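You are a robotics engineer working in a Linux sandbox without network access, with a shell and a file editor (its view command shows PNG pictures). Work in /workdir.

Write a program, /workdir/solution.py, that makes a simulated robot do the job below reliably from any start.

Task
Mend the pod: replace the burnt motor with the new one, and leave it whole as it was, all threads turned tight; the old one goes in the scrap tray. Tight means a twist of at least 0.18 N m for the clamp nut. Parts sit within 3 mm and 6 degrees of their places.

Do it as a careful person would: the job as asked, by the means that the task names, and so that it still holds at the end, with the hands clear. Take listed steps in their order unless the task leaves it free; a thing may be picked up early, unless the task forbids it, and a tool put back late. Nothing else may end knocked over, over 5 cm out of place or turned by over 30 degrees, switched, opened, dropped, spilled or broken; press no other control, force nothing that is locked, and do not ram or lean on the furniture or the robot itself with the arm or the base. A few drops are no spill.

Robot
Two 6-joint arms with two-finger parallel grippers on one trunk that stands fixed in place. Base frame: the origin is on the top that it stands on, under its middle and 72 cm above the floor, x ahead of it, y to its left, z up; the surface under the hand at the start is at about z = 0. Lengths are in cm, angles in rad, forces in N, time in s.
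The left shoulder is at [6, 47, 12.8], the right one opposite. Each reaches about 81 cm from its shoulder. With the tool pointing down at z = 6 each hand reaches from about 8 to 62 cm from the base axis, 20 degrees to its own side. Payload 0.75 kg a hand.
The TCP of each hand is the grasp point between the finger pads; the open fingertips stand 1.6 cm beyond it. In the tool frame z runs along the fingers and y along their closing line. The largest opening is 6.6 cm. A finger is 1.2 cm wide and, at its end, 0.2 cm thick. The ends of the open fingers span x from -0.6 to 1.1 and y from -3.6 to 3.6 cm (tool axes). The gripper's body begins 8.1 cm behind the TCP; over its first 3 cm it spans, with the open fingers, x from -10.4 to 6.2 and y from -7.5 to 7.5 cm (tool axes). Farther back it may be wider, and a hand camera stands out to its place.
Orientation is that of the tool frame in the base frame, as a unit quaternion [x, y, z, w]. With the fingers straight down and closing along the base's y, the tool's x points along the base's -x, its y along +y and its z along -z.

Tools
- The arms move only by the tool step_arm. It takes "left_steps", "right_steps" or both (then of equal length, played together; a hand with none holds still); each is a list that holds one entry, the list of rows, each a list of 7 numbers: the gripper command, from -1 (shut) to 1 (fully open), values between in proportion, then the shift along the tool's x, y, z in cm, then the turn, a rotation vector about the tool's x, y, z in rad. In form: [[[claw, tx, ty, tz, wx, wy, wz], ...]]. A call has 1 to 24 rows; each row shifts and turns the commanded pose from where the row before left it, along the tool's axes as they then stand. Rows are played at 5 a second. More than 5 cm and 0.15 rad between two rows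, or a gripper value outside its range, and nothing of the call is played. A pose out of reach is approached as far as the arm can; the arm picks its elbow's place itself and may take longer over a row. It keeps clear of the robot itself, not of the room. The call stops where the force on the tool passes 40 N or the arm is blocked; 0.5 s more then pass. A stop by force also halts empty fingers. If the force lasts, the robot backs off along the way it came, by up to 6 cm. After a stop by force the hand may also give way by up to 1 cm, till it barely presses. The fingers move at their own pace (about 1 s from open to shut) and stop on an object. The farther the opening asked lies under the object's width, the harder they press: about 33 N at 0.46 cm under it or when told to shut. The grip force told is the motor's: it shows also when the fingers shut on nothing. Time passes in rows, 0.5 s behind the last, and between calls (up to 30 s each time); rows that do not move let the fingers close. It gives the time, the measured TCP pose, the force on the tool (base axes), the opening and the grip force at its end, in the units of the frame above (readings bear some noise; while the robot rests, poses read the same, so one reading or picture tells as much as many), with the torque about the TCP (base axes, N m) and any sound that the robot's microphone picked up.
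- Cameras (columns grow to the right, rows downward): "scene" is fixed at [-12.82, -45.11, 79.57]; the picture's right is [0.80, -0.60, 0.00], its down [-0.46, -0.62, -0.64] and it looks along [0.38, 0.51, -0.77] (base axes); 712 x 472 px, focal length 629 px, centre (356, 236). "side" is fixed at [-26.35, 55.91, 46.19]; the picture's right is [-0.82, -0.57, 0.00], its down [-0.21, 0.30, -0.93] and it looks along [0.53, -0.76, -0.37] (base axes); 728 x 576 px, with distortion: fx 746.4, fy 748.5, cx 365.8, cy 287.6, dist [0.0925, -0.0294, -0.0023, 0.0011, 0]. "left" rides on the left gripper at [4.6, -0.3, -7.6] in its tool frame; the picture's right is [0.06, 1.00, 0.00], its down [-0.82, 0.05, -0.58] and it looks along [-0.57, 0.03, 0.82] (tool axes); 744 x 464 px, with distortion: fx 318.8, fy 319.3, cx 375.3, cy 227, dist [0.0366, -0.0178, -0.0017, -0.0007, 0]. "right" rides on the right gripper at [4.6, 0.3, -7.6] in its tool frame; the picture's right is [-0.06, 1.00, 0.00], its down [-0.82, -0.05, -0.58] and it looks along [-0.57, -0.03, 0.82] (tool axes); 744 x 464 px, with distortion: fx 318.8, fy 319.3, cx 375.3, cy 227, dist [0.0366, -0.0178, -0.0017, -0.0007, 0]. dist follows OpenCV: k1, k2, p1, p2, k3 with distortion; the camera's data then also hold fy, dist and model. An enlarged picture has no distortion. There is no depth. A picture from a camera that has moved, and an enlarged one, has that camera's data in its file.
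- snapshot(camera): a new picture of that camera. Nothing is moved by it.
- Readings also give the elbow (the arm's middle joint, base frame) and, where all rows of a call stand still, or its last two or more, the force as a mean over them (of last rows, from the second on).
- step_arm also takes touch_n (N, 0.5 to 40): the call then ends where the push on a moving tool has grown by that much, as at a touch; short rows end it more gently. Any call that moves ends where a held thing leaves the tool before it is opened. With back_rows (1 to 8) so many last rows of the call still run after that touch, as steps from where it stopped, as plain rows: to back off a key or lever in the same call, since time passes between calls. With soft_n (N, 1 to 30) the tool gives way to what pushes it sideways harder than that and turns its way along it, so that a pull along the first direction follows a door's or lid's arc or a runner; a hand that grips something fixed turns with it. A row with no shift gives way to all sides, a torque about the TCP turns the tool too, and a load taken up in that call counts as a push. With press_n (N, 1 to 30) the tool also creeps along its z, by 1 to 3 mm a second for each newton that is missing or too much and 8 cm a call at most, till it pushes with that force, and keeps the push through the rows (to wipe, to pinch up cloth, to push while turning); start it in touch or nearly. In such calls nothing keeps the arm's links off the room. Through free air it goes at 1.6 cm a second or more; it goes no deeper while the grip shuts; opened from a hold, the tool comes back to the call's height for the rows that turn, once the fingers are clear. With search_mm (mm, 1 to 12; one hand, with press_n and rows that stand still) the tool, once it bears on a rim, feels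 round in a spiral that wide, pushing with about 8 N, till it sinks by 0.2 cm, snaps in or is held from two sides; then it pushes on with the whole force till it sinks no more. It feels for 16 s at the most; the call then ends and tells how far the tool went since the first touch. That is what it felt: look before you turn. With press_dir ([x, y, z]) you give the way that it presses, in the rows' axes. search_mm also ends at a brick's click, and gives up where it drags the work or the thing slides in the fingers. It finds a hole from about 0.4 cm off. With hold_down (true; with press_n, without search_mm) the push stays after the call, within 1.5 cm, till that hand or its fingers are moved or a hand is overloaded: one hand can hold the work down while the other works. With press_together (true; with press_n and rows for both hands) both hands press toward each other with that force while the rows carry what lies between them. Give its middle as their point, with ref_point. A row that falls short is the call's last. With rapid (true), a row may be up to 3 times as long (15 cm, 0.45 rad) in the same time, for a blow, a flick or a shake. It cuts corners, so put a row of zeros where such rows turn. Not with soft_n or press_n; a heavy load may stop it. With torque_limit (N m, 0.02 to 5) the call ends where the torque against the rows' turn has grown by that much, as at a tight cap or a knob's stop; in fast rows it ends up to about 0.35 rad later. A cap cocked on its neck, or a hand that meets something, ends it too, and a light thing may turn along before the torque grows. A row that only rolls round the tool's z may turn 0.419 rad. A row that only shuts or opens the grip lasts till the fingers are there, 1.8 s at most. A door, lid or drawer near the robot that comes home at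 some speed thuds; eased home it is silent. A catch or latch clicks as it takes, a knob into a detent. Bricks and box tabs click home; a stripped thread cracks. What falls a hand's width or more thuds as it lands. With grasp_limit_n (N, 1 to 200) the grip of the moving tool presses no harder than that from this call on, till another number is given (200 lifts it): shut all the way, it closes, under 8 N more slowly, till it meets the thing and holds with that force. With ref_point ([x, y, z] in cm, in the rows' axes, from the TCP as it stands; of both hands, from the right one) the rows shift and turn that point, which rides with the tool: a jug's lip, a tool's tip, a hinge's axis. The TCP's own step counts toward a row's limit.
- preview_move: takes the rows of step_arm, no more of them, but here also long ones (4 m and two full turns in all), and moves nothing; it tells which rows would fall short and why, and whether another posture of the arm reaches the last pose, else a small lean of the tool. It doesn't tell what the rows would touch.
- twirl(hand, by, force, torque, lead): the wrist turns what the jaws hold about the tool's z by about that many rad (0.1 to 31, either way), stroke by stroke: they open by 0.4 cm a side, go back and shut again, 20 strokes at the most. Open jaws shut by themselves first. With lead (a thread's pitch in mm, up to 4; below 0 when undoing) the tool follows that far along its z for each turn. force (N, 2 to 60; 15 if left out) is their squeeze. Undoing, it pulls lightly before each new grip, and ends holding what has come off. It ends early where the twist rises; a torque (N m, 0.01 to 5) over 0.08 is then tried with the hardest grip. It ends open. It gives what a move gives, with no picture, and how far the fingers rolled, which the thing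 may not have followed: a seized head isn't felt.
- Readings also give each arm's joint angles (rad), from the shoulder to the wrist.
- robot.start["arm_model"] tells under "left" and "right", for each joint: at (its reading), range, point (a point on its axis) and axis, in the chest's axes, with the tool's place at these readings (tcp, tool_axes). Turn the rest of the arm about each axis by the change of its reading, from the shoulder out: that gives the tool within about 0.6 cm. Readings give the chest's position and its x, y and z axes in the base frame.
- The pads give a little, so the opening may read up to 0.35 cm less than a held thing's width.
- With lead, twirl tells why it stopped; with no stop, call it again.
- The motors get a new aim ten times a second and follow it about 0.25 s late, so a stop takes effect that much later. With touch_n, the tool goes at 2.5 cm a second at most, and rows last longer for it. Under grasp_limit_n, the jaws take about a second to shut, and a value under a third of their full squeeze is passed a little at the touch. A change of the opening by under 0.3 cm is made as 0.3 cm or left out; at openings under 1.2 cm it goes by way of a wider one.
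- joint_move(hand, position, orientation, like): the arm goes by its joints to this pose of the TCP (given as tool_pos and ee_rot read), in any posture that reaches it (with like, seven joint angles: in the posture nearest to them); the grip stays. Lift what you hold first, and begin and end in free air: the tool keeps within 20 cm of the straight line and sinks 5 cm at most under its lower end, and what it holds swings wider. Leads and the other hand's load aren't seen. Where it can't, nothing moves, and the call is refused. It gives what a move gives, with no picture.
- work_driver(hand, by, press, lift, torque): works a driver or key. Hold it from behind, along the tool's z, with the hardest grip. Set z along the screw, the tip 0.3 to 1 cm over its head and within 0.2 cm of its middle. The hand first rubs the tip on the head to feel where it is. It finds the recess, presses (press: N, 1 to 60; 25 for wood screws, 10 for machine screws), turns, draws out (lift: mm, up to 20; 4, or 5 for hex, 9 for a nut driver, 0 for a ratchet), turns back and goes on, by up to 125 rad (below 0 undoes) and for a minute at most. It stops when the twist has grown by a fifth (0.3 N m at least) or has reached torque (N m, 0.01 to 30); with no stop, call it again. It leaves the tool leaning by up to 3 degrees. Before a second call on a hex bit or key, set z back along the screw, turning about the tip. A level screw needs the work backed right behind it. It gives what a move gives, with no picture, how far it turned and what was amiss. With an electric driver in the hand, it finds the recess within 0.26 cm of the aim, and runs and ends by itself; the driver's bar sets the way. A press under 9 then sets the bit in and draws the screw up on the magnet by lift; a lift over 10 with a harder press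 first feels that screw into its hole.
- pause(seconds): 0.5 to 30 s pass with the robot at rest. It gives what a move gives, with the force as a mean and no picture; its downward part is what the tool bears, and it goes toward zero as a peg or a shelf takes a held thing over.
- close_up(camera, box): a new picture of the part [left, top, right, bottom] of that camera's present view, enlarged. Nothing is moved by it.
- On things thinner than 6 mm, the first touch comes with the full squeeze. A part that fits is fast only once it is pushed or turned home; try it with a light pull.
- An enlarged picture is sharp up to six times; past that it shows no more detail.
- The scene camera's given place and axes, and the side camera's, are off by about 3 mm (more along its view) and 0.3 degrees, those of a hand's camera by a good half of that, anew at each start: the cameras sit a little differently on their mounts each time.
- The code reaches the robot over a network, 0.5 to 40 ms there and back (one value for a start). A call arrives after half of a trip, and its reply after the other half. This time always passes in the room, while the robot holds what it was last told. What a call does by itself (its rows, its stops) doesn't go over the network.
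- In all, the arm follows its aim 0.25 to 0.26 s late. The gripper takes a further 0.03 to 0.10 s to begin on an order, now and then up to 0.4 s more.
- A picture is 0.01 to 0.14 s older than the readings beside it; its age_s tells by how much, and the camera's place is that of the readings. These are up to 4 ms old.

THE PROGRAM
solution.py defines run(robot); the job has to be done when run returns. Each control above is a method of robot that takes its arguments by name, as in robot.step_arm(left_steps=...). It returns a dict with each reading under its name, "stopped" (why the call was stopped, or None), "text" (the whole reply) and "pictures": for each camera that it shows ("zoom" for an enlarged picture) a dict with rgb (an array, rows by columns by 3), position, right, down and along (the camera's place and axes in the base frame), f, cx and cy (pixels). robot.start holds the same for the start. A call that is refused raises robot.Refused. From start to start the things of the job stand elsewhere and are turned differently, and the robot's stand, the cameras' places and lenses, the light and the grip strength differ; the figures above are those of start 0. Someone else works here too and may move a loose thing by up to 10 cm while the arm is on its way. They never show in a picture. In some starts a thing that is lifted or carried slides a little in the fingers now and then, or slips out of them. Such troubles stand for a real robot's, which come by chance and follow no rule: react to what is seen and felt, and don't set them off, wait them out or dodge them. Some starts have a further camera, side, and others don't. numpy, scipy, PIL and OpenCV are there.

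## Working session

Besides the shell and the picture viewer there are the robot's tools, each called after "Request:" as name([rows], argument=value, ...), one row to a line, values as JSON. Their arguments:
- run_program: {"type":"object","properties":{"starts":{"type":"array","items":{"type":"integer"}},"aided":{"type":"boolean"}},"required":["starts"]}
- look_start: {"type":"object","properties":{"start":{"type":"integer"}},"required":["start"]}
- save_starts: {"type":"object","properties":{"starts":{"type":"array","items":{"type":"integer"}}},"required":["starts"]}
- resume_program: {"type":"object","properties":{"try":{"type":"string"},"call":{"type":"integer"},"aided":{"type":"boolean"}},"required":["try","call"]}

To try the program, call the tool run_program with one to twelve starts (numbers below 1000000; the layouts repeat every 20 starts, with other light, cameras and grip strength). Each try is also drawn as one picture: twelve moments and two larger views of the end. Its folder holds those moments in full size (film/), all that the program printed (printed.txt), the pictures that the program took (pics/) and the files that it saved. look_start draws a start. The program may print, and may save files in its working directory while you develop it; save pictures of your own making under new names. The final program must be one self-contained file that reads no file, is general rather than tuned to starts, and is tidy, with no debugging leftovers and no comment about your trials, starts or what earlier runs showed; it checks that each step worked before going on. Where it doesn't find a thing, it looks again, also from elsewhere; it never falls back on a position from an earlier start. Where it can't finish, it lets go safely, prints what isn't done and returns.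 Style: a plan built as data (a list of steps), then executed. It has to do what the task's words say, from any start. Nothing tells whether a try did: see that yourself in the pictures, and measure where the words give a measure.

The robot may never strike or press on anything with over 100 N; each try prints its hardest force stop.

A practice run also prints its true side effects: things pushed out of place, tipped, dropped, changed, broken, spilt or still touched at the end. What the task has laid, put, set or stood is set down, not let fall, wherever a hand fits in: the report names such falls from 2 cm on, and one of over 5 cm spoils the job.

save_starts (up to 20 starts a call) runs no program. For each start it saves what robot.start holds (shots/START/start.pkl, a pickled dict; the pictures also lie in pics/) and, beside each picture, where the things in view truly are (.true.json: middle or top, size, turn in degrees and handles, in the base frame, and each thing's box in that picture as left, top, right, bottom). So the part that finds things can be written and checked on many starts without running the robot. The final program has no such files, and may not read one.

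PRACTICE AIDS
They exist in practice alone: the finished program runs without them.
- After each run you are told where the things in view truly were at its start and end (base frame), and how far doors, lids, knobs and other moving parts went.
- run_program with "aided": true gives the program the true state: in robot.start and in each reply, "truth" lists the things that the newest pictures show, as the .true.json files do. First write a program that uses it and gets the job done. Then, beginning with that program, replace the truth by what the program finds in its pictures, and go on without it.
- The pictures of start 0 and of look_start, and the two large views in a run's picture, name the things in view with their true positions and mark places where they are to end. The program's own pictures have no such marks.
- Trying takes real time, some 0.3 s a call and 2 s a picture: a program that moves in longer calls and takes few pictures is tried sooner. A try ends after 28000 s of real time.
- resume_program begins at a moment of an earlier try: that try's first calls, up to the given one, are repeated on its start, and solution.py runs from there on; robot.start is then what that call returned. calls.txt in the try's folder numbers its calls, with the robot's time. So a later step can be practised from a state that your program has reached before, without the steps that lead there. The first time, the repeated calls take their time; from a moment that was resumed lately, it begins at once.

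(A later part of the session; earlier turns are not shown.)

```bash
cd /workdir && ls && cat mk.sh && cat src/a_geom.py src/b_shapes.py
```

```text
dev.py
explore_base.py
mk.sh
pics
runs
shots
solution.py
src
start0
w
#!/bin/bash
cd /workdir; cat src/[a-d]_*.py w/dbg.py w/ex_common.py "$@" > solution.py
import cv2
import numpy as np
from scipy.spatial import ConvexHull
from scipy.spatial.transform import Rotation

# ---------------------------------------------------------------- geometry

DOWN = np.diag([-1.0, 1.0, -1.0, 1.0])


def pose(at=(0, 0, 0), turn=(0, 0, 0)):
    """A 4 x 4 pose from a position and a rotation vector."""
    matrix = np.eye(4)
    matrix[:3, :3] = Rotation.from_rotvec(turn).as_matrix()
    matrix[:3, 3] = at
    return matrix


def flat(x, y, z, yaw=0.0):
    return pose((x, y, z), (0, 0, yaw))


def inv(matrix):
    return np.linalg.inv(matrix)


def place(matrix, points):
    return np.asarray(points, float) @ matrix[:3, :3].T + matrix[:3, 3]


def turn_of(matrix):
    return Rotation.from_matrix(matrix[:3, :3]).as_rotvec()


def gap(a, b):
    """Shift and rotation vector from pose a to pose b, in a's axes."""
    step = inv(a) @ b
    return np.r_[step[:3, 3], turn_of(step)]


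def yaw_of(matrix):
    return np.arctan2(matrix[1, 0], matrix[0, 0])


def tilt_of(matrix):
    return np.arccos(min(1.0, abs(matrix[2, 2])))


def wrap(angle):
    return (angle + np.pi) % (2 * np.pi) - np.pi


def norm(vector):
    return np.linalg.norm(vector, axis=-1)


# ---------------------------------------------------------------- shapes of the things

COLOURS = {
    "mat": (75, 160, 155), "wood": (205, 165, 115), "plate": (170, 165, 165), "dark": (55, 52, 52),
    "paper": (215, 205, 200), "red": (190, 42, 32), "brass": (150, 108, 35), "yellow": (190, 160, 35),
    "green": (40, 140, 70), "steel": (130, 130, 128), "finger": (32, 30, 28),
}


class Solid:
    """A convex piece of a thing. Only a traced piece's outline is looked for in pictures."""

    def __init__(self, colour, points, traced=True):
        hull = ConvexHull(points)
        self.colour, self.traced = colour, traced
        self.points = np.asarray(points, float)[hull.vertices]
        self.faces = np.unique(hull.equations.round(6), axis=0)


def block(xs, ys, zs, corner=0.0, edge=0.0):
    """Corner points of a box with rounded upright corners and rounded level edges."""
    arc = np.linspace(0, np.pi / 2, 4 if corner else 1)
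    points = []
    for lean in np.linspace(0, np.pi / 2, 3 if edge else 1):
        radius, drop = corner - edge * (1 - np.cos(lean)), edge * (1 - np.sin(lean))
        for x, to_x in zip(xs, (-1, 1)):
            for y, to_y in zip(ys, (-1, 1)):
                for z in (zs[0] + drop, zs[1] - drop):
                    points += [(x + to_x * (radius * np.cos(a) - corner), y + to_y * (radius * np.sin(a) - corner), z)
                               for a in arc]
    return np.array(points)


def turned(x, y, profile, sides=20):
    """Points of an upright round piece; profile lists (radius, height)."""
    around = np.linspace(0, 2 * np.pi, sides, endpoint=False)
    return np.array([(x + r * np.cos(a), y + r * np.sin(a), z) for r, z in profile for a in around])


def lying(points):
    """Lays an upright piece down along y."""
    return points[:, [0, 2, 1]]


def can(start, end, radius=1.4, height=1.1):
    """Points of a motor's body: round, with a flat above and below."""
    arc = np.linspace(-1, 1, 7) * np.arcsin(height / radius)
    return np.array([(side * radius * np.cos(a), y, radius * np.sin(a))
                     for side in (-1, 1) for a in arc for y in (start, end)])


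def fingers(opening):
    """The two fingers in the tool's frame."""
    tip = np.array([(x, y, 1.57) for x in (-0.105, 0.89) for y in (-0.01, 0.16)]
                   + [(x, y, -2.0) for x in (-1.37, 1.55) for y in (0.33, 1.9)])
    shank = np.array([(x, y, -1.7) for x in (-1.4, 1.7) for y in (0.25, 2.0)]
                     + [(x, y, -6.5) for x in (-3.2, 3.0) for y in (0.3, 3.0)])
    return [Solid("finger", (points + (0, opening / 2, 0)) * (1, side, 1), traced)
            for points, traced in ((tip, True), (shank, False)) for side in (-1, 1)]


# The pod's frame stands on the mat under the middle of the clamp; y runs along the motor to the gearbox.
MAT = [Solid("mat", block((-40, 40), (-40, 40), (-1, 0)), False)]
POD = [Solid("wood", block((3.84, 4.84), (-5.03, 5.03), (0, 1)) * (side, 1, 1)) for side in (-1, 1)] + [
    Solid("wood", block((-2.73, 2.73), (7.04, 8.04), (0, 1)) * (1, side, 1)) for side in (-1, 1)] + [
    Solid("plate", block((-3.79, 3.79), (-6.99, 6.99), (0, 1.2), 0.4, 0.1)),
    Solid("dark", block((-2.74, 2.74), (1.03, 6.19), (1.1, 4.2), 0.1, 0.1)),
    Solid("paper", block((-2.0, 2.0), (3.3, 5.9), (4.2, 4.21))),
    Solid("yellow", block((-0.8, 0.8), (-6.71, -5.81), (1.1, 2.1), 0.1, 0.1)),
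    Solid("dark", block((-1.7, 1.7), (-3.9, 1.1), (1.1, 2.3)), False),
    Solid("dark", turned(3.45, 4.0, [(3.25, 5.4), (3.25, 7.8)], 12)[:, ::-1], False),
    Solid("steel", turned(3.45, 4.0, [(0.3, 2.7), (0.3, 5.4)], 6)[:, ::-1], False)] + [
    Solid("steel", turned(x, 0, profile, 10), False) for x in (-2.8, 2.8)
    for profile in ([(0.55, 1.1), (0.55, 3.6)], [(0.27, 3.6), (0.27, 4.5), (0.15, 4.75)])]

# Each part's frame lies in the middle of its underside.
NUT = [Solid("brass", turned(0, 0, [(1.27, 0), (1.27, 1.5)], 32)),
       Solid("dark", turned(0, 0, [(0.3, 1.5), (0.3, 1.51)], 12))]
CLAMP = [Solid("red", block((-3.7, 3.7), (-1, 1), (0, 0.6), 0.4, 0.08)),
         Solid("red", block((-1.29, 1.29), (-1, 1), (0.4, 1.4), 0.12, 0.12))] + [
    Solid("dark", turned(x, 0, [(0.34, 0.6), (0.34, 0.61)], 12)) for x in (-2.8, 2.8)]
WORM = Solid("brass", lying(turned(0, 1.1, [(0.42, 1.5), (0.42, 3.3)], 12)))
NEW_MOTOR = [Solid("green", can(-2.8, -2.3, 1.37, 1.07) + (0, 0, 1.1)),
             Solid("paper", block((-0.71, 0.71), (-1.92, 0.72), (2.2, 2.21))),
             Solid("steel", can(-2.3, 1.05) + (0, 0, 1.1), False), WORM]
BURNT_MOTOR = [Solid("dark", can(-2.8, 1.05) + (0, 0, 1.1)), WORM]
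TRAY = [Solid("yellow", block((-5.3, 5.3), (-6.3, 6.3), (0, 2.4)))]

SHAPES = {"pod": POD, "tray": TRAY, "nut": NUT, "clamp": CLAMP, "burnt motor": BURNT_MOTOR, "new motor": NEW_MOTOR}
SEATS = {"nut": flat(2.8, 0, 4.2), "clamp": flat(0, 0, 3.6),
         "burnt motor": flat(0, -0.6, 1.4), "new motor": flat(0, -0.6, 1.4)}
```

```bash
cd /workdir && cat src/c_vision.py src/d_arm.py
```

```text
# ---------------------------------------------------------------- pictures and fitting


def tones(rgb):
    """Brightness and two hues as logarithms, so that differences don't depend on the light."""
    logs = np.log(np.asarray(rgb, np.float32) + 12)
    red, green, blue = logs[..., 0], logs[..., 1], logs[..., 2]
    return np.stack([0.2 * (red + green + blue), red - green, blue - green], -1)


NAMES = list(COLOURS)
TONES = tones([COLOURS[name] for name in NAMES])
JOINT = [NAMES.index("plate"), NAMES.index("wood")]  # a shadow gap, not an edge, lies between these


class View:
    """One picture, with its lens and the camera's pose as the robot tells it."""

    def __init__(self, picture):
        self.rgb = cv2.GaussianBlur(picture["rgb"].astype(np.float32), (0, 0), 0.7)
        self.tones = tones(self.rgb)
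        self.size = np.array(self.rgb.shape[1::-1])
        self.focal = np.array([picture["f"], picture.get("fy", picture["f"])], float)
        self.centre = np.array([picture["cx"], picture["cy"]], float) - 0.5
        self.dist = np.array(picture.get("dist", np.zeros(5)), float)
        axes = np.column_stack([picture[key] for key in ("right", "down", "along")])
        self.pose = pose(picture["position"], Rotation.from_matrix(axes).as_rotvec())

    def pixels(self, points):
        """Where points, given in the camera's frame, lie in the picture."""
        plane = points[..., :2] / np.maximum(points[..., 2:], 0.1)
        x, y = plane[..., 0], plane[..., 1]
        k1, k2, p1, p2, k3 = self.dist
        r2 = np.minimum(x * x + y * y, 2.5)
        skew = np.stack([2 * p1 * x * y + p2 * (r2 + 2 * x * x), p1 * (r2 + 2 * y * y) + 2 * p2 * x * y], -1)
        return (plane * (1 + r2 * (k1 + r2 * (k2 + r2 * k3)))[..., None] + skew) * self.focal + self.centre

    def rays(self, pixels):
        """The lines of sight through pixels, in the camera's frame."""
        rays = np.concatenate([(pixels - self.centre) / self.focal, np.ones_like(pixels[..., :1])], -1)
        for _ in range(4):
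            rays[..., :2] += (pixels - self.pixels(rays)) / self.focal
        return rays

    def holds(self, pixels, margin=2):
        return np.all((pixels >= margin) & (pixels < self.size - 1 - margin), -1)


def sample(image, pixels):
    pixels = pixels.astype(np.float32)
    return cv2.remap(image, pixels[..., 0], pixels[..., 1], cv2.INTER_LINEAR, borderMode=cv2.BORDER_REPLICATE)


def first_hit(bodies, rays):
    """For each ray, the number of the nearest solid that it meets (-1 for none) and how deep that lies."""
    depth, which, number = np.full(len(rays), 1e9), np.full(len(rays), -1), 0
    for solids, where in bodies:
        back = inv(where)
        ways = rays @ back[:3, :3].T
        for solid in solids:
            outside = solid.faces[:, :3] @ back[:3, 3] + solid.faces[:, 3]
            slope = ways @ solid.faces[:, :3].T
            reach = -outside / np.where(np.abs(slope) < 1e-9, 1e-9, slope)
            enter = np.where(slope < 0, reach, 0).max(1)
            leave = np.where(slope >= 0, reach, 1e9).min(1)
            nearer = (enter < leave) & (enter < depth)
            depth[nearer], which[nearer] = enter[nearer], number
            number += 1
    return which, depth


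class Outline:
    """Points on the visible outline of a thing, each with the change of tone to be expected across it."""

    def __init__(self, view, solids, where, others, spacing=4.0):
        points, normals, owners = [np.zeros((0, 3))], [np.zeros((0, 2))], [np.zeros(0, int)]
        for number, solid in enumerate(solids):
            corners = place(where, solid.points)
            if not solid.traced or corners[:, 2].min() < 1.0:
                continue
            plane = corners[:, :2] / corners[:, 2:] * view.focal
            ring = cv2.convexHull(plane.astype(np.float32), returnPoints=False)[:, 0]
            ring = np.r_[ring, ring[0]]
            sides = np.diff(plane[ring], axis=0)
            length = np.r_[0, np.cumsum(norm(sides))]
            along = np.arange(spacing / 2, length[-1], spacing)
            side = sides[np.searchsorted(length, along) - 1]
            points.append(np.column_stack([np.interp(along, length, axis) for axis in solid.points[ring].T]))
            normals.append(side[:, ::-1] * (1, -1) / norm(side)[:, None])
            owners.append(np.full(len(along), number))
        points, normals, owners = np.concatenate(points), np.concatenate(normals), np.concatenate(owners)
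        keep = view.holds(view.pixels(place(where, points)), 5)
        points, normals, owners = points[keep], normals[keep], owners[keep]

        seen = place(where, points)
        across = np.c_[normals * 2.5 / view.focal, np.zeros(len(points))]
        bodies = [(solids, where)] + list(others)
        colours = np.array([NAMES.index(solid.colour) for group, _ in bodies for solid in group]
                           + [NAMES.index("steel")])
        inner, _ = first_hit(bodies, seen / seen[:, 2:] - across)
        outer, depth = first_hit(bodies, seen / seen[:, 2:] + across)
        change = TONES[colours[inner]] - TONES[colours[outer]]
        joint = np.isin(colours[inner], JOINT) & np.isin(colours[outer], JOINT)
        keep = (inner == owners) & (depth > seen[:, 2] - 0.25) & (norm(change) > 0.25) & ~joint
        self.points, self.normals, self.owners = points[keep], normals[keep], owners[keep]
        self.change = change[keep] / (norm(change[keep]) ** 2)[:, None]

    def contrast(self, view, pixels, width):
        """How much of the expected change is found across each pixel (points by candidates)."""
        across = self.normals[:, None] * width
        found = sample(view.tones, pixels - across) - sample(view.tones, pixels + across)
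        share = np.einsum("nkc,nc->nk", found, self.change)
        strange = (norm(found) * norm(self.change)[:, None]) ** 2 - share ** 2
        return share - 0.35 * np.sqrt(np.maximum(strange, 0))

    def edges(self, view, pixels, reach):
        """How far outward of each pixel the matching edge lies, and its contrast."""
        steps = np.arange(-reach, reach + 0.1, 0.5)
        line = pixels[:, None] + self.normals[:, None] * steps[:, None]
        contrast = self.contrast(view, line, 2.0)
        across = self.normals[:, None] * 0.7
        slope = norm(sample(view.rgb, line - across) - sample(view.rgb, line + across))
        peak = np.zeros_like(slope, bool)
        peak[:, 1:-1] = (slope[:, 1:-1] >= slope[:, :-2]) & (slope[:, 1:-1] > slope[:, 2:])
        merit = np.minimum(contrast, 0.8) * np.exp(-0.5 * (steps / reach) ** 2) * peak
        rows, best = np.arange(len(pixels)), np.clip(merit.argmax(1), 1, len(steps) - 2)
        before, at, after = (slope[rows, best + k] for k in (-1, 0, 1))
        fine = np.clip(0.25 * (after - before) / np.maximum(2 * at - before - after, 1e-6), -0.25, 0.25)
        return steps[best] + fine, contrast[rows, best] * peak[rows, best]


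class Fit:
    """A thing's pose in the camera's frame, the share of its outline found, and the pose's uncertainty."""

    def __init__(self, where, share=0.0, count=0, spread=None):
        self.where, self.share, self.count = where, share, count
        self.spread = np.full(6, np.inf) if spread is None else spread


def refine(view, solids, start, prior, slack, others=(), reaches=(12, 8, 5, 3, 3), unit=1.0):
    """Moves a thing's pose from start until its outline lies on the picture's edges.

    prior is the expected pose, slack how far off that may be along and about the thing's own axes.
    """
    where, result = start, Fit(start)
    for reach in reaches:
        outline = Outline(view, solids, where, others, 4.0 * unit)
        if len(outline.points) < 12:
            return Fit(where)
        pixels = view.pixels(place(where, outline.points))
        offset, contrast = outline.edges(view, pixels, round(reach * unit))
        target = pixels + outline.normals * offset[:, None]

        def misses(trial):
            return np.sum((view.pixels(place(trial, outline.points)) - target) * outline.normals, 1) / unit

        for scale in (reach / 2, reach / 3, reach / 4, reach / 5):
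            miss = misses(where)
            slopes = np.column_stack([(misses(where @ pose(k[:3], k[3:])) - miss) / 1e-4 for k in np.eye(6) * 1e-4])
            weight = 0.5 * np.clip(2 * contrast - 0.3, 0, 1) / (1 + (miss / scale) ** 2) ** 2
            normal = slopes.T @ (slopes * weight[:, None]) + np.diag(1 / np.square(slack))
            step = np.linalg.solve(normal, gap(where, prior) / np.square(slack) - slopes.T @ (weight * miss))
            where = where @ pose(step[:3], step[3:])
        found = (np.abs(misses(where)) < 1.2) & (contrast > 0.25)
        result = Fit(where, found.mean(), int(found.sum()), np.sqrt(np.diag(np.linalg.inv(normal))))
    return result


def search(view, solids, guesses, others=(), reach=40, unit=1.0, keep=3):
    """Slides the outline of each guessed pose over the picture; gives the poses that match best."""
    stride = 3.0 * unit
    steps = np.arange(-reach * unit, reach * unit + 0.1, stride)
    shifts = np.stack(np.meshgrid(steps, steps), -1).reshape(-1, 2)
    found = []
    for guess in guesses:
        outline = Outline(view, solids, guess, others, 7.0 * unit)
        if len(outline.points) < 8:
            continue
        points = place(guess, outline.points)
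        pixels = view.pixels(points)[:, None] + shifts
        score = (np.clip(outline.contrast(view, pixels, stride), -0.3, 0.8) * view.holds(pixels)).mean(0)
        middle = np.median(points, axis=0)
        for _ in range(2):
            best = shifts[score.argmax()]
            seen = view.rays(view.pixels(middle) + best)
            swing = np.cross(middle / norm(middle), seen / norm(seen))
            found.append((score.max(), pose(turn=swing) @ guess))
            score = np.where(norm(shifts - best) < 3.5 * stride, -1, score)
    return [where for _, where in sorted(found, key=lambda entry: -entry[0])[:keep]]


# ---------------------------------------------------------------- the arms

JOINTS = [0, 1, 3, 4, 5, 6]
FULL_OPENING = 6.6
MOUNTS = {"left": pose((4.655, -0.285, -7.605), (-0.4900, -0.4614, 1.4595)),
          "right": pose((4.655, 0.285, -7.605), (-0.4688, -0.4978, 1.5744))}


class Trouble(Exception):
    """A step didn't work as it should."""


class Arm:
    """One arm. Its poses are true ones: the readings, corrected by what its camera has seen."""

    def __init__(self, robot, side):
        self.robot, self.side = robot, side
        model = robot.start["arm_model"][side]
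        self.home, self.limits, self.pivots, self.axes = (
            np.array(model[key], float)[JOINTS] for key in ("at", "range", "point", "axis"))
        self.axes /= norm(self.axes)[:, None]
        self.tool = pose(model["tcp"], Rotation.from_matrix(np.transpose(model["tool_axes"])).as_rotvec())
        self.chest = pose(robot.start["chest position"],
                          Rotation.from_matrix(np.transpose(robot.start["chest axes"])).as_rotvec())
        self.shoulder = place(self.chest, self.pivots[1])
        self.mount = MOUNTS[side]
        self.error = np.zeros(6)
        self.band = np.array([0.002, 0.011, 0.004, 0.004, 0.004, 0.004])
        self.lag = np.zeros(6)
        self.claw = 1.0
        self.note(robot.start)

    def note(self, reply):
        self.reply = reply
        self.read = pose(self.reading("tool_pos"), Rotation.from_quat(self.reading("ee_rot")).as_rotvec())
        self.joints = self.reading("joint angles")[JOINTS]
        self.opening = float(self.reading("grip_width"))
        return reply

    def reading(self, name):
        return np.array(self.reply[f"{self.side}_{name}"], float)

    @property
    def pose(self):
        return self.shifted(self.read, self.error)

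    @staticmethod
    def shifted(where, error):
        result = pose(turn=error[3:]) @ where
        result[:3, 3] = where[:3, 3] + error[:3]
        return result

    def correct(self, true_pose):
        self.error = np.r_[true_pose[:3, 3] - self.read[:3, 3], turn_of(true_pose @ inv(self.read))]

    def forward(self, joints):
        """The tool's pose at these joint angles, and how it changes with each."""
        chain, pivots, axes = self.chest, [], []
        for pivot, axis, angle in zip(self.pivots, self.axes, joints - self.home):
            pivots.append(place(chain, pivot))
            axes.append(chain[:3, :3] @ axis)
            hinge = pose(turn=axis * angle)
            hinge[:3, 3] = pivot - hinge[:3, :3] @ pivot
            chain = chain @ hinge
        tool = chain @ self.tool
        return tool, np.vstack([np.cross(axes, tool[:3, 3] - pivots).T, np.transpose(axes)])

    def solve(self, goal, joints):
        """Joint angles for a pose as read, starting from these; None where it is out of reach."""
        weights = np.array([1, 1, 1, 20, 20, 20])
        for _ in range(60):
            tool, slopes = self.forward(joints)
            miss = np.r_[goal[:3, 3] - tool[:3, 3], turn_of(goal @ inv(tool))] * weights
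            if norm(miss) < 1e-3:
                return joints
            slopes = slopes * weights[:, None]
            step = np.linalg.solve(slopes.T @ slopes + 0.3 * np.eye(6), slopes.T @ miss)
            joints = joints + step * min(1.0, 0.4 / np.abs(step[:5]).max())
        return None

    def posture(self, goal, margin=0.05):
        """Joint angles within their limits for a true pose, or None."""
        joints = self.solve(self.shifted(goal, -self.error), self.joints)
        if joints is None:
            return None
        joints = np.r_[joints[:5], wrap(joints[5])]
        inside = (joints > self.limits[:, 0] + margin) & (joints < self.limits[:, 1] - margin)
        return joints if inside.all() else None

    def play(self, rows, **options):
        for first in range(0, len(rows), 24):
            part = [[self.claw, *map(float, row)] for row in rows[first:first + 24]]
            self.note(self.robot.step_arm(**{f"{self.side}_steps": [part]}, **options))
            if self.reply["stopped"]:
                break
        return self.reply["stopped"]

    def move(self, goal, pace=3.0, **options):
        """Goes straight to a true pose, leading each joint by what its friction holds back."""
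        start, tool = self.joints, self.forward(self.joints)[0]
        aim = tool @ inv(self.read) @ self.shifted(goal, -self.error)
        end = self.solve(aim, start)
        if end is None:
            raise Trouble(f"the {self.side} hand can't reach {np.round(goal[:3, 3], 1)}")
        end = np.r_[end[:5], wrap(end[5])]
        count = int(max(norm(gap(tool, aim)[:3]) / pace, np.abs(end - start).sum() / 0.13 * 0.75,
                        abs(end[5] - start[5]) / 0.12)) + 1
        joints, lag = start, self.lag
        commands = [self.forward(joints + lag)[0]]
        for share in np.arange(1, count + 1) / count:
            between = start + share * (end - start)
            way = self.forward(between)[0]
            way[:3, 3] = tool[:3, 3] + share * (aim[:3, 3] - tool[:3, 3])
            solved = self.solve(way, between)
            before, joints = joints, between if solved is None else solved
            lag = np.where(np.abs(joints - before) > 0.0008 / count, np.sign(joints - before) * self.band, lag)
            if share == 1 / count and count > 1 and pace < 1:
                commands.append(self.forward(before + lag)[0])
            commands.append(self.forward(joints + lag)[0])
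        rows = []
        for before, after in zip(commands, commands[1:]):
            pieces = int(max(norm(gap(before, after)[:3]) / 4.8, norm(gap(before, after)[3:]) / 0.148)) + 1
            step = gap(before, after) / pieces
            rows += [np.r_[step[:3] @ pose(turn=step[3:] * k)[:3, :3], step[3:]] for k in range(pieces)]
        stopped = self.play(rows, **options)
        moved = self.joints - start
        self.lag = np.clip(end + lag - self.joints, -self.band, self.band)
        self.lag = np.where((np.abs(moved) > 0.004) & (moved * lag > 0), lag, self.lag)
        return stopped

    def off(self, goal, point=(0, 0, 1.5)):
        """How far a point of the tool is from where the goal puts it, and the angle between the two poses."""
        return place(self.pose, point) - place(goal, point), norm(gap(self.pose, goal)[3:])

    def nudge(self, step, pace=0.05):
        """Changes the joints' aims a little, and slowly: quick rows shake the arm."""
        row = gap(self.forward(self.joints + self.lag)[0], self.forward(self.joints + self.lag + step)[0])
        count, start = min(int(norm(row[:3]) / pace) + 1, 24), self.joints
        self.play([row / count] * count)
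        self.lag = np.clip(self.lag + step - (self.joints - start), -self.band, self.band)
        return self.joints - start

    def settle(self, goal, level=0.05, height=0.08, point=(0, 0, 1.5), tries=16):
        """Brings a point of the tool to within level sideways and height upright of where the goal puts it.

        The last millimetres are left to elbow and wrist, which stick least.
        """
        for _ in range(3):
            shift, angle = self.off(goal, point)
            if norm(shift[:2]) < 0.3 and abs(shift[2]) < 0.4 and angle < 0.022:
                break
            self.move(goal, 0.15)
        moved = np.zeros(6)
        for _ in range(tries):
            shift, _ = self.off(goal, point)
            roll = gap(self.pose, goal)[5]
            if norm(shift[:2]) < level and abs(shift[2]) < height and abs(roll) < 0.012:
                return True
            tool, slopes = self.forward(self.joints)
            slopes[:3] += np.cross(slopes[3:].T, tool[:3, :3] @ point).T
            step = np.zeros(6)
            if abs(shift[2]) > 0.6 * height:
                step[2] = np.clip(-shift[2] / slopes[2, 2], -0.02, 0.02)
            step[3:5] = np.linalg.solve(slopes[:2, 3:5], -shift[:2] - slopes[:2, 2] * step[2])
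            step[5] = roll * np.sign(slopes[3:, 5] @ tool[:3, 2]) * (abs(roll) > 0.006)
            stuck = (np.abs(step) > 0.0012) & (moved * step <= 0)
            moved = self.nudge(0.8 * step + 0.0015 * np.sign(step) * stuck)
        return False

    def roll(self, angle, sink=0.0, pace=0.3, **options):
        """Turns the tool about its own z."""
        count = int(abs(angle) / pace) + 1
        return self.play([np.array([0, 0, sink, 0, 0, angle]) / count] * count, **options)

    def grip(self, opening, force=200):
        self.claw = float(np.clip(2 * opening / FULL_OPENING - 1, -1, 1))
        self.play([np.zeros(6)] * 2, grasp_limit_n=force)

    def picture(self, box=None):
        if box is None:
            return View(self.robot.snapshot(camera=self.side)["pictures"][self.side])
        return View(self.robot.close_up(camera=self.side, box=box)["pictures"]["zoom"])
```

```bash
cd /workdir && cat w/dbg.py w/ex_common.py w/e3.py dev.py; ls w runs
```

```text
# ---- development logging
import pickle as _pickle, time as _time
np.set_printoptions(precision=2, suppress=True, linewidth=200)
class Spy:
    def __init__(self, robot):
        self._r = robot; self.start = robot.start; self.Refused = robot.Refused; self.n = 0; self.truth = robot.start.get('truth'); self.pic = None
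        self.log = open('calls.log', 'w')
    def __getattr__(self, name):
        f = getattr(self._r, name)
        def call(**kw):
            r = f(**kw); self.n += 1
            short = {k: (v if not k.endswith('_steps') else '%d rows g%.2f sum %s' % (len(v[0]), v[0][-1][0], np.round(np.sum(v[0], 0)[1:], 3))) for k, v in kw.items()}
            side = kw.get('hand') or ('left' if 'left_steps' in kw else 'right')
            line = '%d %s %s' % (self.n, name, short)
            if 'time_s' in r:
                extra = [l for l in r['text'].split('\n') if not l.startswith(('left_', 'right_', 'chest', 'time_s', 'left joints', 'right joints'))]
                line += '\n      t%.1f p%s F%s T%s w%s g%s q%s stop=%s %s' % (r['time_s'], r[side + '_tool_pos'], r[side + '_contact_force'], r[side + '_wrist_torque'], r[side + '_grip_width'], r[side + '_grip_force'], r[side + '_joint angles'], r['stopped'], extra)
                if r['stopped'] or extra: print('  [%d %s] %s %s' % (self.n, name, r['stopped'], extra))
            if r.get('pictures'):
                self.pic = self.n
                for c, p in r['pictures'].items():
                    cv2.imwrite('p%04d.png' % self.n, p['rgb'][:, :, ::-1])
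                    _pickle.dump(dict(pic={k: v for k, v in p.items() if k != 'rgb'}, cam=kw.get('camera'), truth=r.get('truth')), open('p%04d.pkl' % self.n, 'wb'))
            if r.get('truth'): self.truth = r['truth']
            self.log.write(line + '\n'); self.log.flush()
            return r
        return call
    def keep(self, **data):
        name = 'p%04d.pkl' % self.pic
        d = _pickle.load(open(name, 'rb')); d.update(data); _pickle.dump(d, open(name, 'wb'))
    def tell(self, *names):
        print('   truth:', ' | '.join('%s %s yaw %s tilt %s' % (t['name'], t['centre'], t['yaw'], t['tilt']) for t in self.truth or [] if 'centre' in t and any(n in t['name'] for n in names)))

class Ex:
    def __init__(self, robot, side='right'):
        self.robot = robot; self.arm = Arm(robot, side); self.other = Arm(robot, 'left' if side == 'right' else 'right')
        t = {t['name']: t for t in robot.start['truth'] if 'centre' in t}
        c = t['drive pod base']['centre']
        self.pod = flat(round(c[0] - 2.0, 1), round(c[1] - 0.13, 0), 2.0)
        self.on = ['nut', 'clamp', 'burnt motor']; self.held = None
    def calibrate(self):
        a = self.arm; v = a.picture(); prior = inv(a.mount); M = fingers(a.opening)
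        w = search(v, M, [prior], reach=21, keep=1)[0]
        w = prior @ pose(place(inv(prior) @ w, (0, 0, 1.5)) - (0, 0, 1.5))
        f = refine(v, M, w, prior, [.2, .2, .2, .002, .002, .002]); a.mount = inv(f.where)
        print('mount', gap(prior, f.where), f.share)
    def look(self, tag='', wide=False):
        a = self.arm; v = a.picture(); prior = inv(a.pose @ a.mount) @ self.pod
        oth = [(fingers(a.opening), inv(a.mount)), (MAT, prior)] + [(SHAPES[n], prior @ SEATS[n]) for n in self.on]
        if self.held: oth.append((SHAPES[self.held[0]], inv(a.mount) @ self.held[1]))
        st = search(v, POD, [prior @ flat(0, 0, z, t) for t in (-0.07, 0, 0.07) for z in (-0.7, 0, .7)] if wide else [prior], oth, 42 if wide else 15, keep=3 if wide else 1)
        f = max((refine(v, POD, s, prior, [1, 1, 1, .1, .1, .1], oth[:1] + [(MAT, s)] + [(SHAPES[n], s @ SEATS[n]) for n in self.on] + oth[2 + len(self.on):]) for s in st), key=lambda f: f.count)
        if f.share > 0.4: a.correct(self.pod @ inv(f.where) @ inv(a.mount))
        self.robot.keep(pod=f.where, mount=a.mount, opening=a.opening, on=list(self.on), held=self.held, tag=tag, joints=a.joints, error=a.error)
        g = gap(self.pod, a.pose); rel = inv(self.pod) @ a.pose
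        print('look', self.robot.pic, tag, 'share %.2f n %d' % (f.share, f.count), 'tcp in pod', rel[:3, 3], 'z axis', np.degrees(rel[:2, 2]), 'yaw %.1f' % np.degrees(yaw_of(rel @ DOWN)), 'err', a.error[:3], np.degrees(a.error[3:]), 'w', a.opening, 'sd', f.spread[:3] * 10, np.degrees(f.spread[3:]))
        return f
    def at(self, x, y, z, yaw):
        return self.pod @ flat(x, y, z, np.radians(yaw)) @ DOWN
    def zoom(self, tag, box=[270, 60, 480, 191]):
        a = self.arm; a.picture(box); self.robot.keep(pod=inv(a.pose @ a.mount) @ self.pod, mount=a.mount, opening=a.opening, on=list(self.on), held=self.held, tag=tag)
        print('zoom', self.robot.pic, tag)
    def ext(self, tag, cam='scene', p=(0, 0, 4), half=45):
        v = View(self.robot.start['pictures'][cam]); c = v.pixels(place(inv(v.pose) @ self.pod, p))
        self.robot.close_up(camera=cam, box=[int(c[0] - half * 1.5), int(c[1] - half), int(c[0] + half * 1.5), int(c[1] + half)]); print('ext', self.robot.pic, cam, tag)
    def goto(self, goal, level=0.05, height=0.08):
        n = self.robot.n; self.arm.move(goal, 3.0 if norm(self.arm.off(goal)[0]) > 3 else 0.15); first = self.arm.off(goal)[0]; ok = self.arm.settle(goal, level, height)
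        print('goto', (inv(self.pod) @ goal)[:3, 3], 'first off', first, ok, self.robot.n - n, 'calls', self.arm.off(goal)[0])
    def part(self, name, prior, slack, tag='', zoom=True):
        """prior: world pose"""
        a = self.arm; cam = a.pose @ a.mount; pr = inv(cam) @ prior
        v0 = View(self.robot.start['pictures'][a.side]); c = v0.pixels(place(pr, (0, 0, 0.8)))
        hw = dict(nut=95).get(name, 170); box = [int(c[0] - hw), int(max(0, c[1] - hw * .62)), int(c[0] + hw), int(max(0, c[1] - hw * .62) + 2 * hw * .62)]
        v = a.picture(box); u = 1.5
        pod = inv(cam) @ self.pod
        oth = [(fingers(a.opening), inv(a.mount)), (MAT, pod), (POD, pod)] + [(SHAPES[n], pod @ SEATS[n]) for n in self.on if n != name]
        f = max((refine(v, SHAPES[name], s, pr, slack, oth, unit=u) for s in search(v, SHAPES[name], [pr], oth, 24, u, 2)), key=lambda f: f.count)
        w = cam @ f.where; rel = inv(self.pod) @ w; h = inv(a.pose @ DOWN) @ w
        self.robot.keep(pod=pod, mount=a.mount, opening=a.opening, on=list(self.on), part=(name, f.where), tag=tag)
        print('part', self.robot.pic, name, tag, 'share %.2f n %d' % (f.share, f.count), 'in pod', rel[:3, 3], 'up', np.degrees(rel[:2, 2]), 'yaw %.1f' % np.degrees(yaw_of(rel)), 'in hand', h[:3, 3], np.degrees(h[:2, 2]), 'sd', f.spread[:3] * 10, np.degrees(f.spread[3:]))
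        return w

def run(robot):
    robot = Spy(robot); t0 = _time.time()
    x = Ex(robot); a = x.arm
    x.other.move(flat(25, 30, 28) @ DOWN)
    x.calibrate()
    x.goto(x.at(0, -2, 12, 90), 0.3, 0.3); x.look('first', True)
    a.grip(3.4)
    x.goto(x.at(2.8, 0, 8.0, 0), 0.1, 0.2); x.look('above')
    rise = 0.0; total = 0
    for k in range(7):
        x.goto(x.at(2.8, 0, 6.75 + rise, 0)); x.look('at')
        w = x.part('nut', x.pod @ SEATS['nut'] @ flat(0, 0, rise), [.1, .1, .3, .02, .02, .001]); robot.tell('nut', 'clamp', 'base')
        rise = (inv(x.pod) @ w)[2, 3] - 4.2
        a.roll(2.9 - a.joints[5]); p0 = a.pose
        a.grip(0, 20); print('gripped', a.opening, a.reading('grip_force'), a.pose[:3, 3] - p0[:3, 3]); q = a.joints[5]
        for i in range(6):
            a.roll(-5.8 / 6 if k or i else -0.15, -0.02, pace=0.2)
            print('    q6 %.2f' % a.joints[5], a.pose[:3, 3] - p0[:3, 3], a.reading('contact_force'), a.reading('wrist_torque'), a.opening)
        total += q - a.joints[5]; print('total turns', total / 6.283, 'real', _time.time() - t0)
        a.grip(3.4)
        a.roll(1.13 - a.joints[5])
        if k == 0: rise = 0.1
        else: rise += 0.1
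    x.look('end'); x.ext('tw', 'side')
import glob, pickle, json, os
for _f in sorted(glob.glob('/workdir/src/[abc]_*.py')):
    exec(compile(open(_f).read(), _f, 'exec'))
np.set_printoptions(precision=3, suppress=True, linewidth=170)
def load(name):
    """name without extension -> (View, meta)"""
    rgb = cv2.imread(name + '.png')[:, :, ::-1].copy()
    if os.path.exists(name + '.pkl'):
        d = pickle.load(open(name + '.pkl', 'rb')); pic = dict(d['pic'])
    else:
        d = {}; pic = json.load(open(name + '.json'))
    pic['rgb'] = rgb
    v = View(pic); v.raw = rgb
    return v, d
def tool_of(r, h):
    return pose(r[h + '_tool_pos'], Rotation.from_quat(r[h + '_ee_rot']).as_rotvec())
def draw(view, bodies, scale=1, img=None, unit=1.0, only=None):
    im = cv2.resize(view.raw[:, :, ::-1], None, fx=scale, fy=scale, interpolation=cv2.INTER_CUBIC) if img is None else img
    for i, (s, w) in enumerate(bodies):
        if only is not None and i not in only: continue
        o = Outline(view, s, w, bodies[:i] + bodies[i + 1:], 4.0 * unit)
        if not len(o.points): continue
        px = view.pixels(place(w, o.points))
        off, c = o.edges(view, px, round(3 * unit))
        for p, ok in zip(px, (np.abs(off) < 1.2 * unit) & (c > 0.25)):
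            cv2.circle(im, tuple(np.round(((p + 0.5) * scale - 0.5) * 8).astype(int).tolist()), 8, (0, 255, 0) if ok else (255, 0, 255), -1, cv2.LINE_AA, 3)
    return im
def tile(ims, cols, name='w/t.png', scale=1.0):
    h = max(i.shape[0] for i in ims); w = max(i.shape[1] for i in ims)
    ims = [cv2.copyMakeBorder(i, 0, h - i.shape[0], 0, w - i.shape[1], 0) for i in ims]
    while len(ims) % cols: ims.append(ims[0] * 0)
    im = np.vstack([np.hstack(ims[r:r + cols]) for r in range(0, len(ims), cols)])
    cv2.imwrite('/workdir/' + name, cv2.resize(im, None, fx=scale, fy=scale, interpolation=cv2.INTER_AREA) if scale != 1 else im)
runs:
002_start0
003_start0
004_start0
005_start0
006_start0
007_start0
008_start0

w:
a_fit.pkl
all.png
an2.py
ba.py
dbg.py
e2.py
e3.py
e4.py
e5.py
ex_common.py
fing.pkl
fing2.pkl
m0.py
m1.py
m1b.py
m2.py
m3.py
t.png
t.py
tri.py
```

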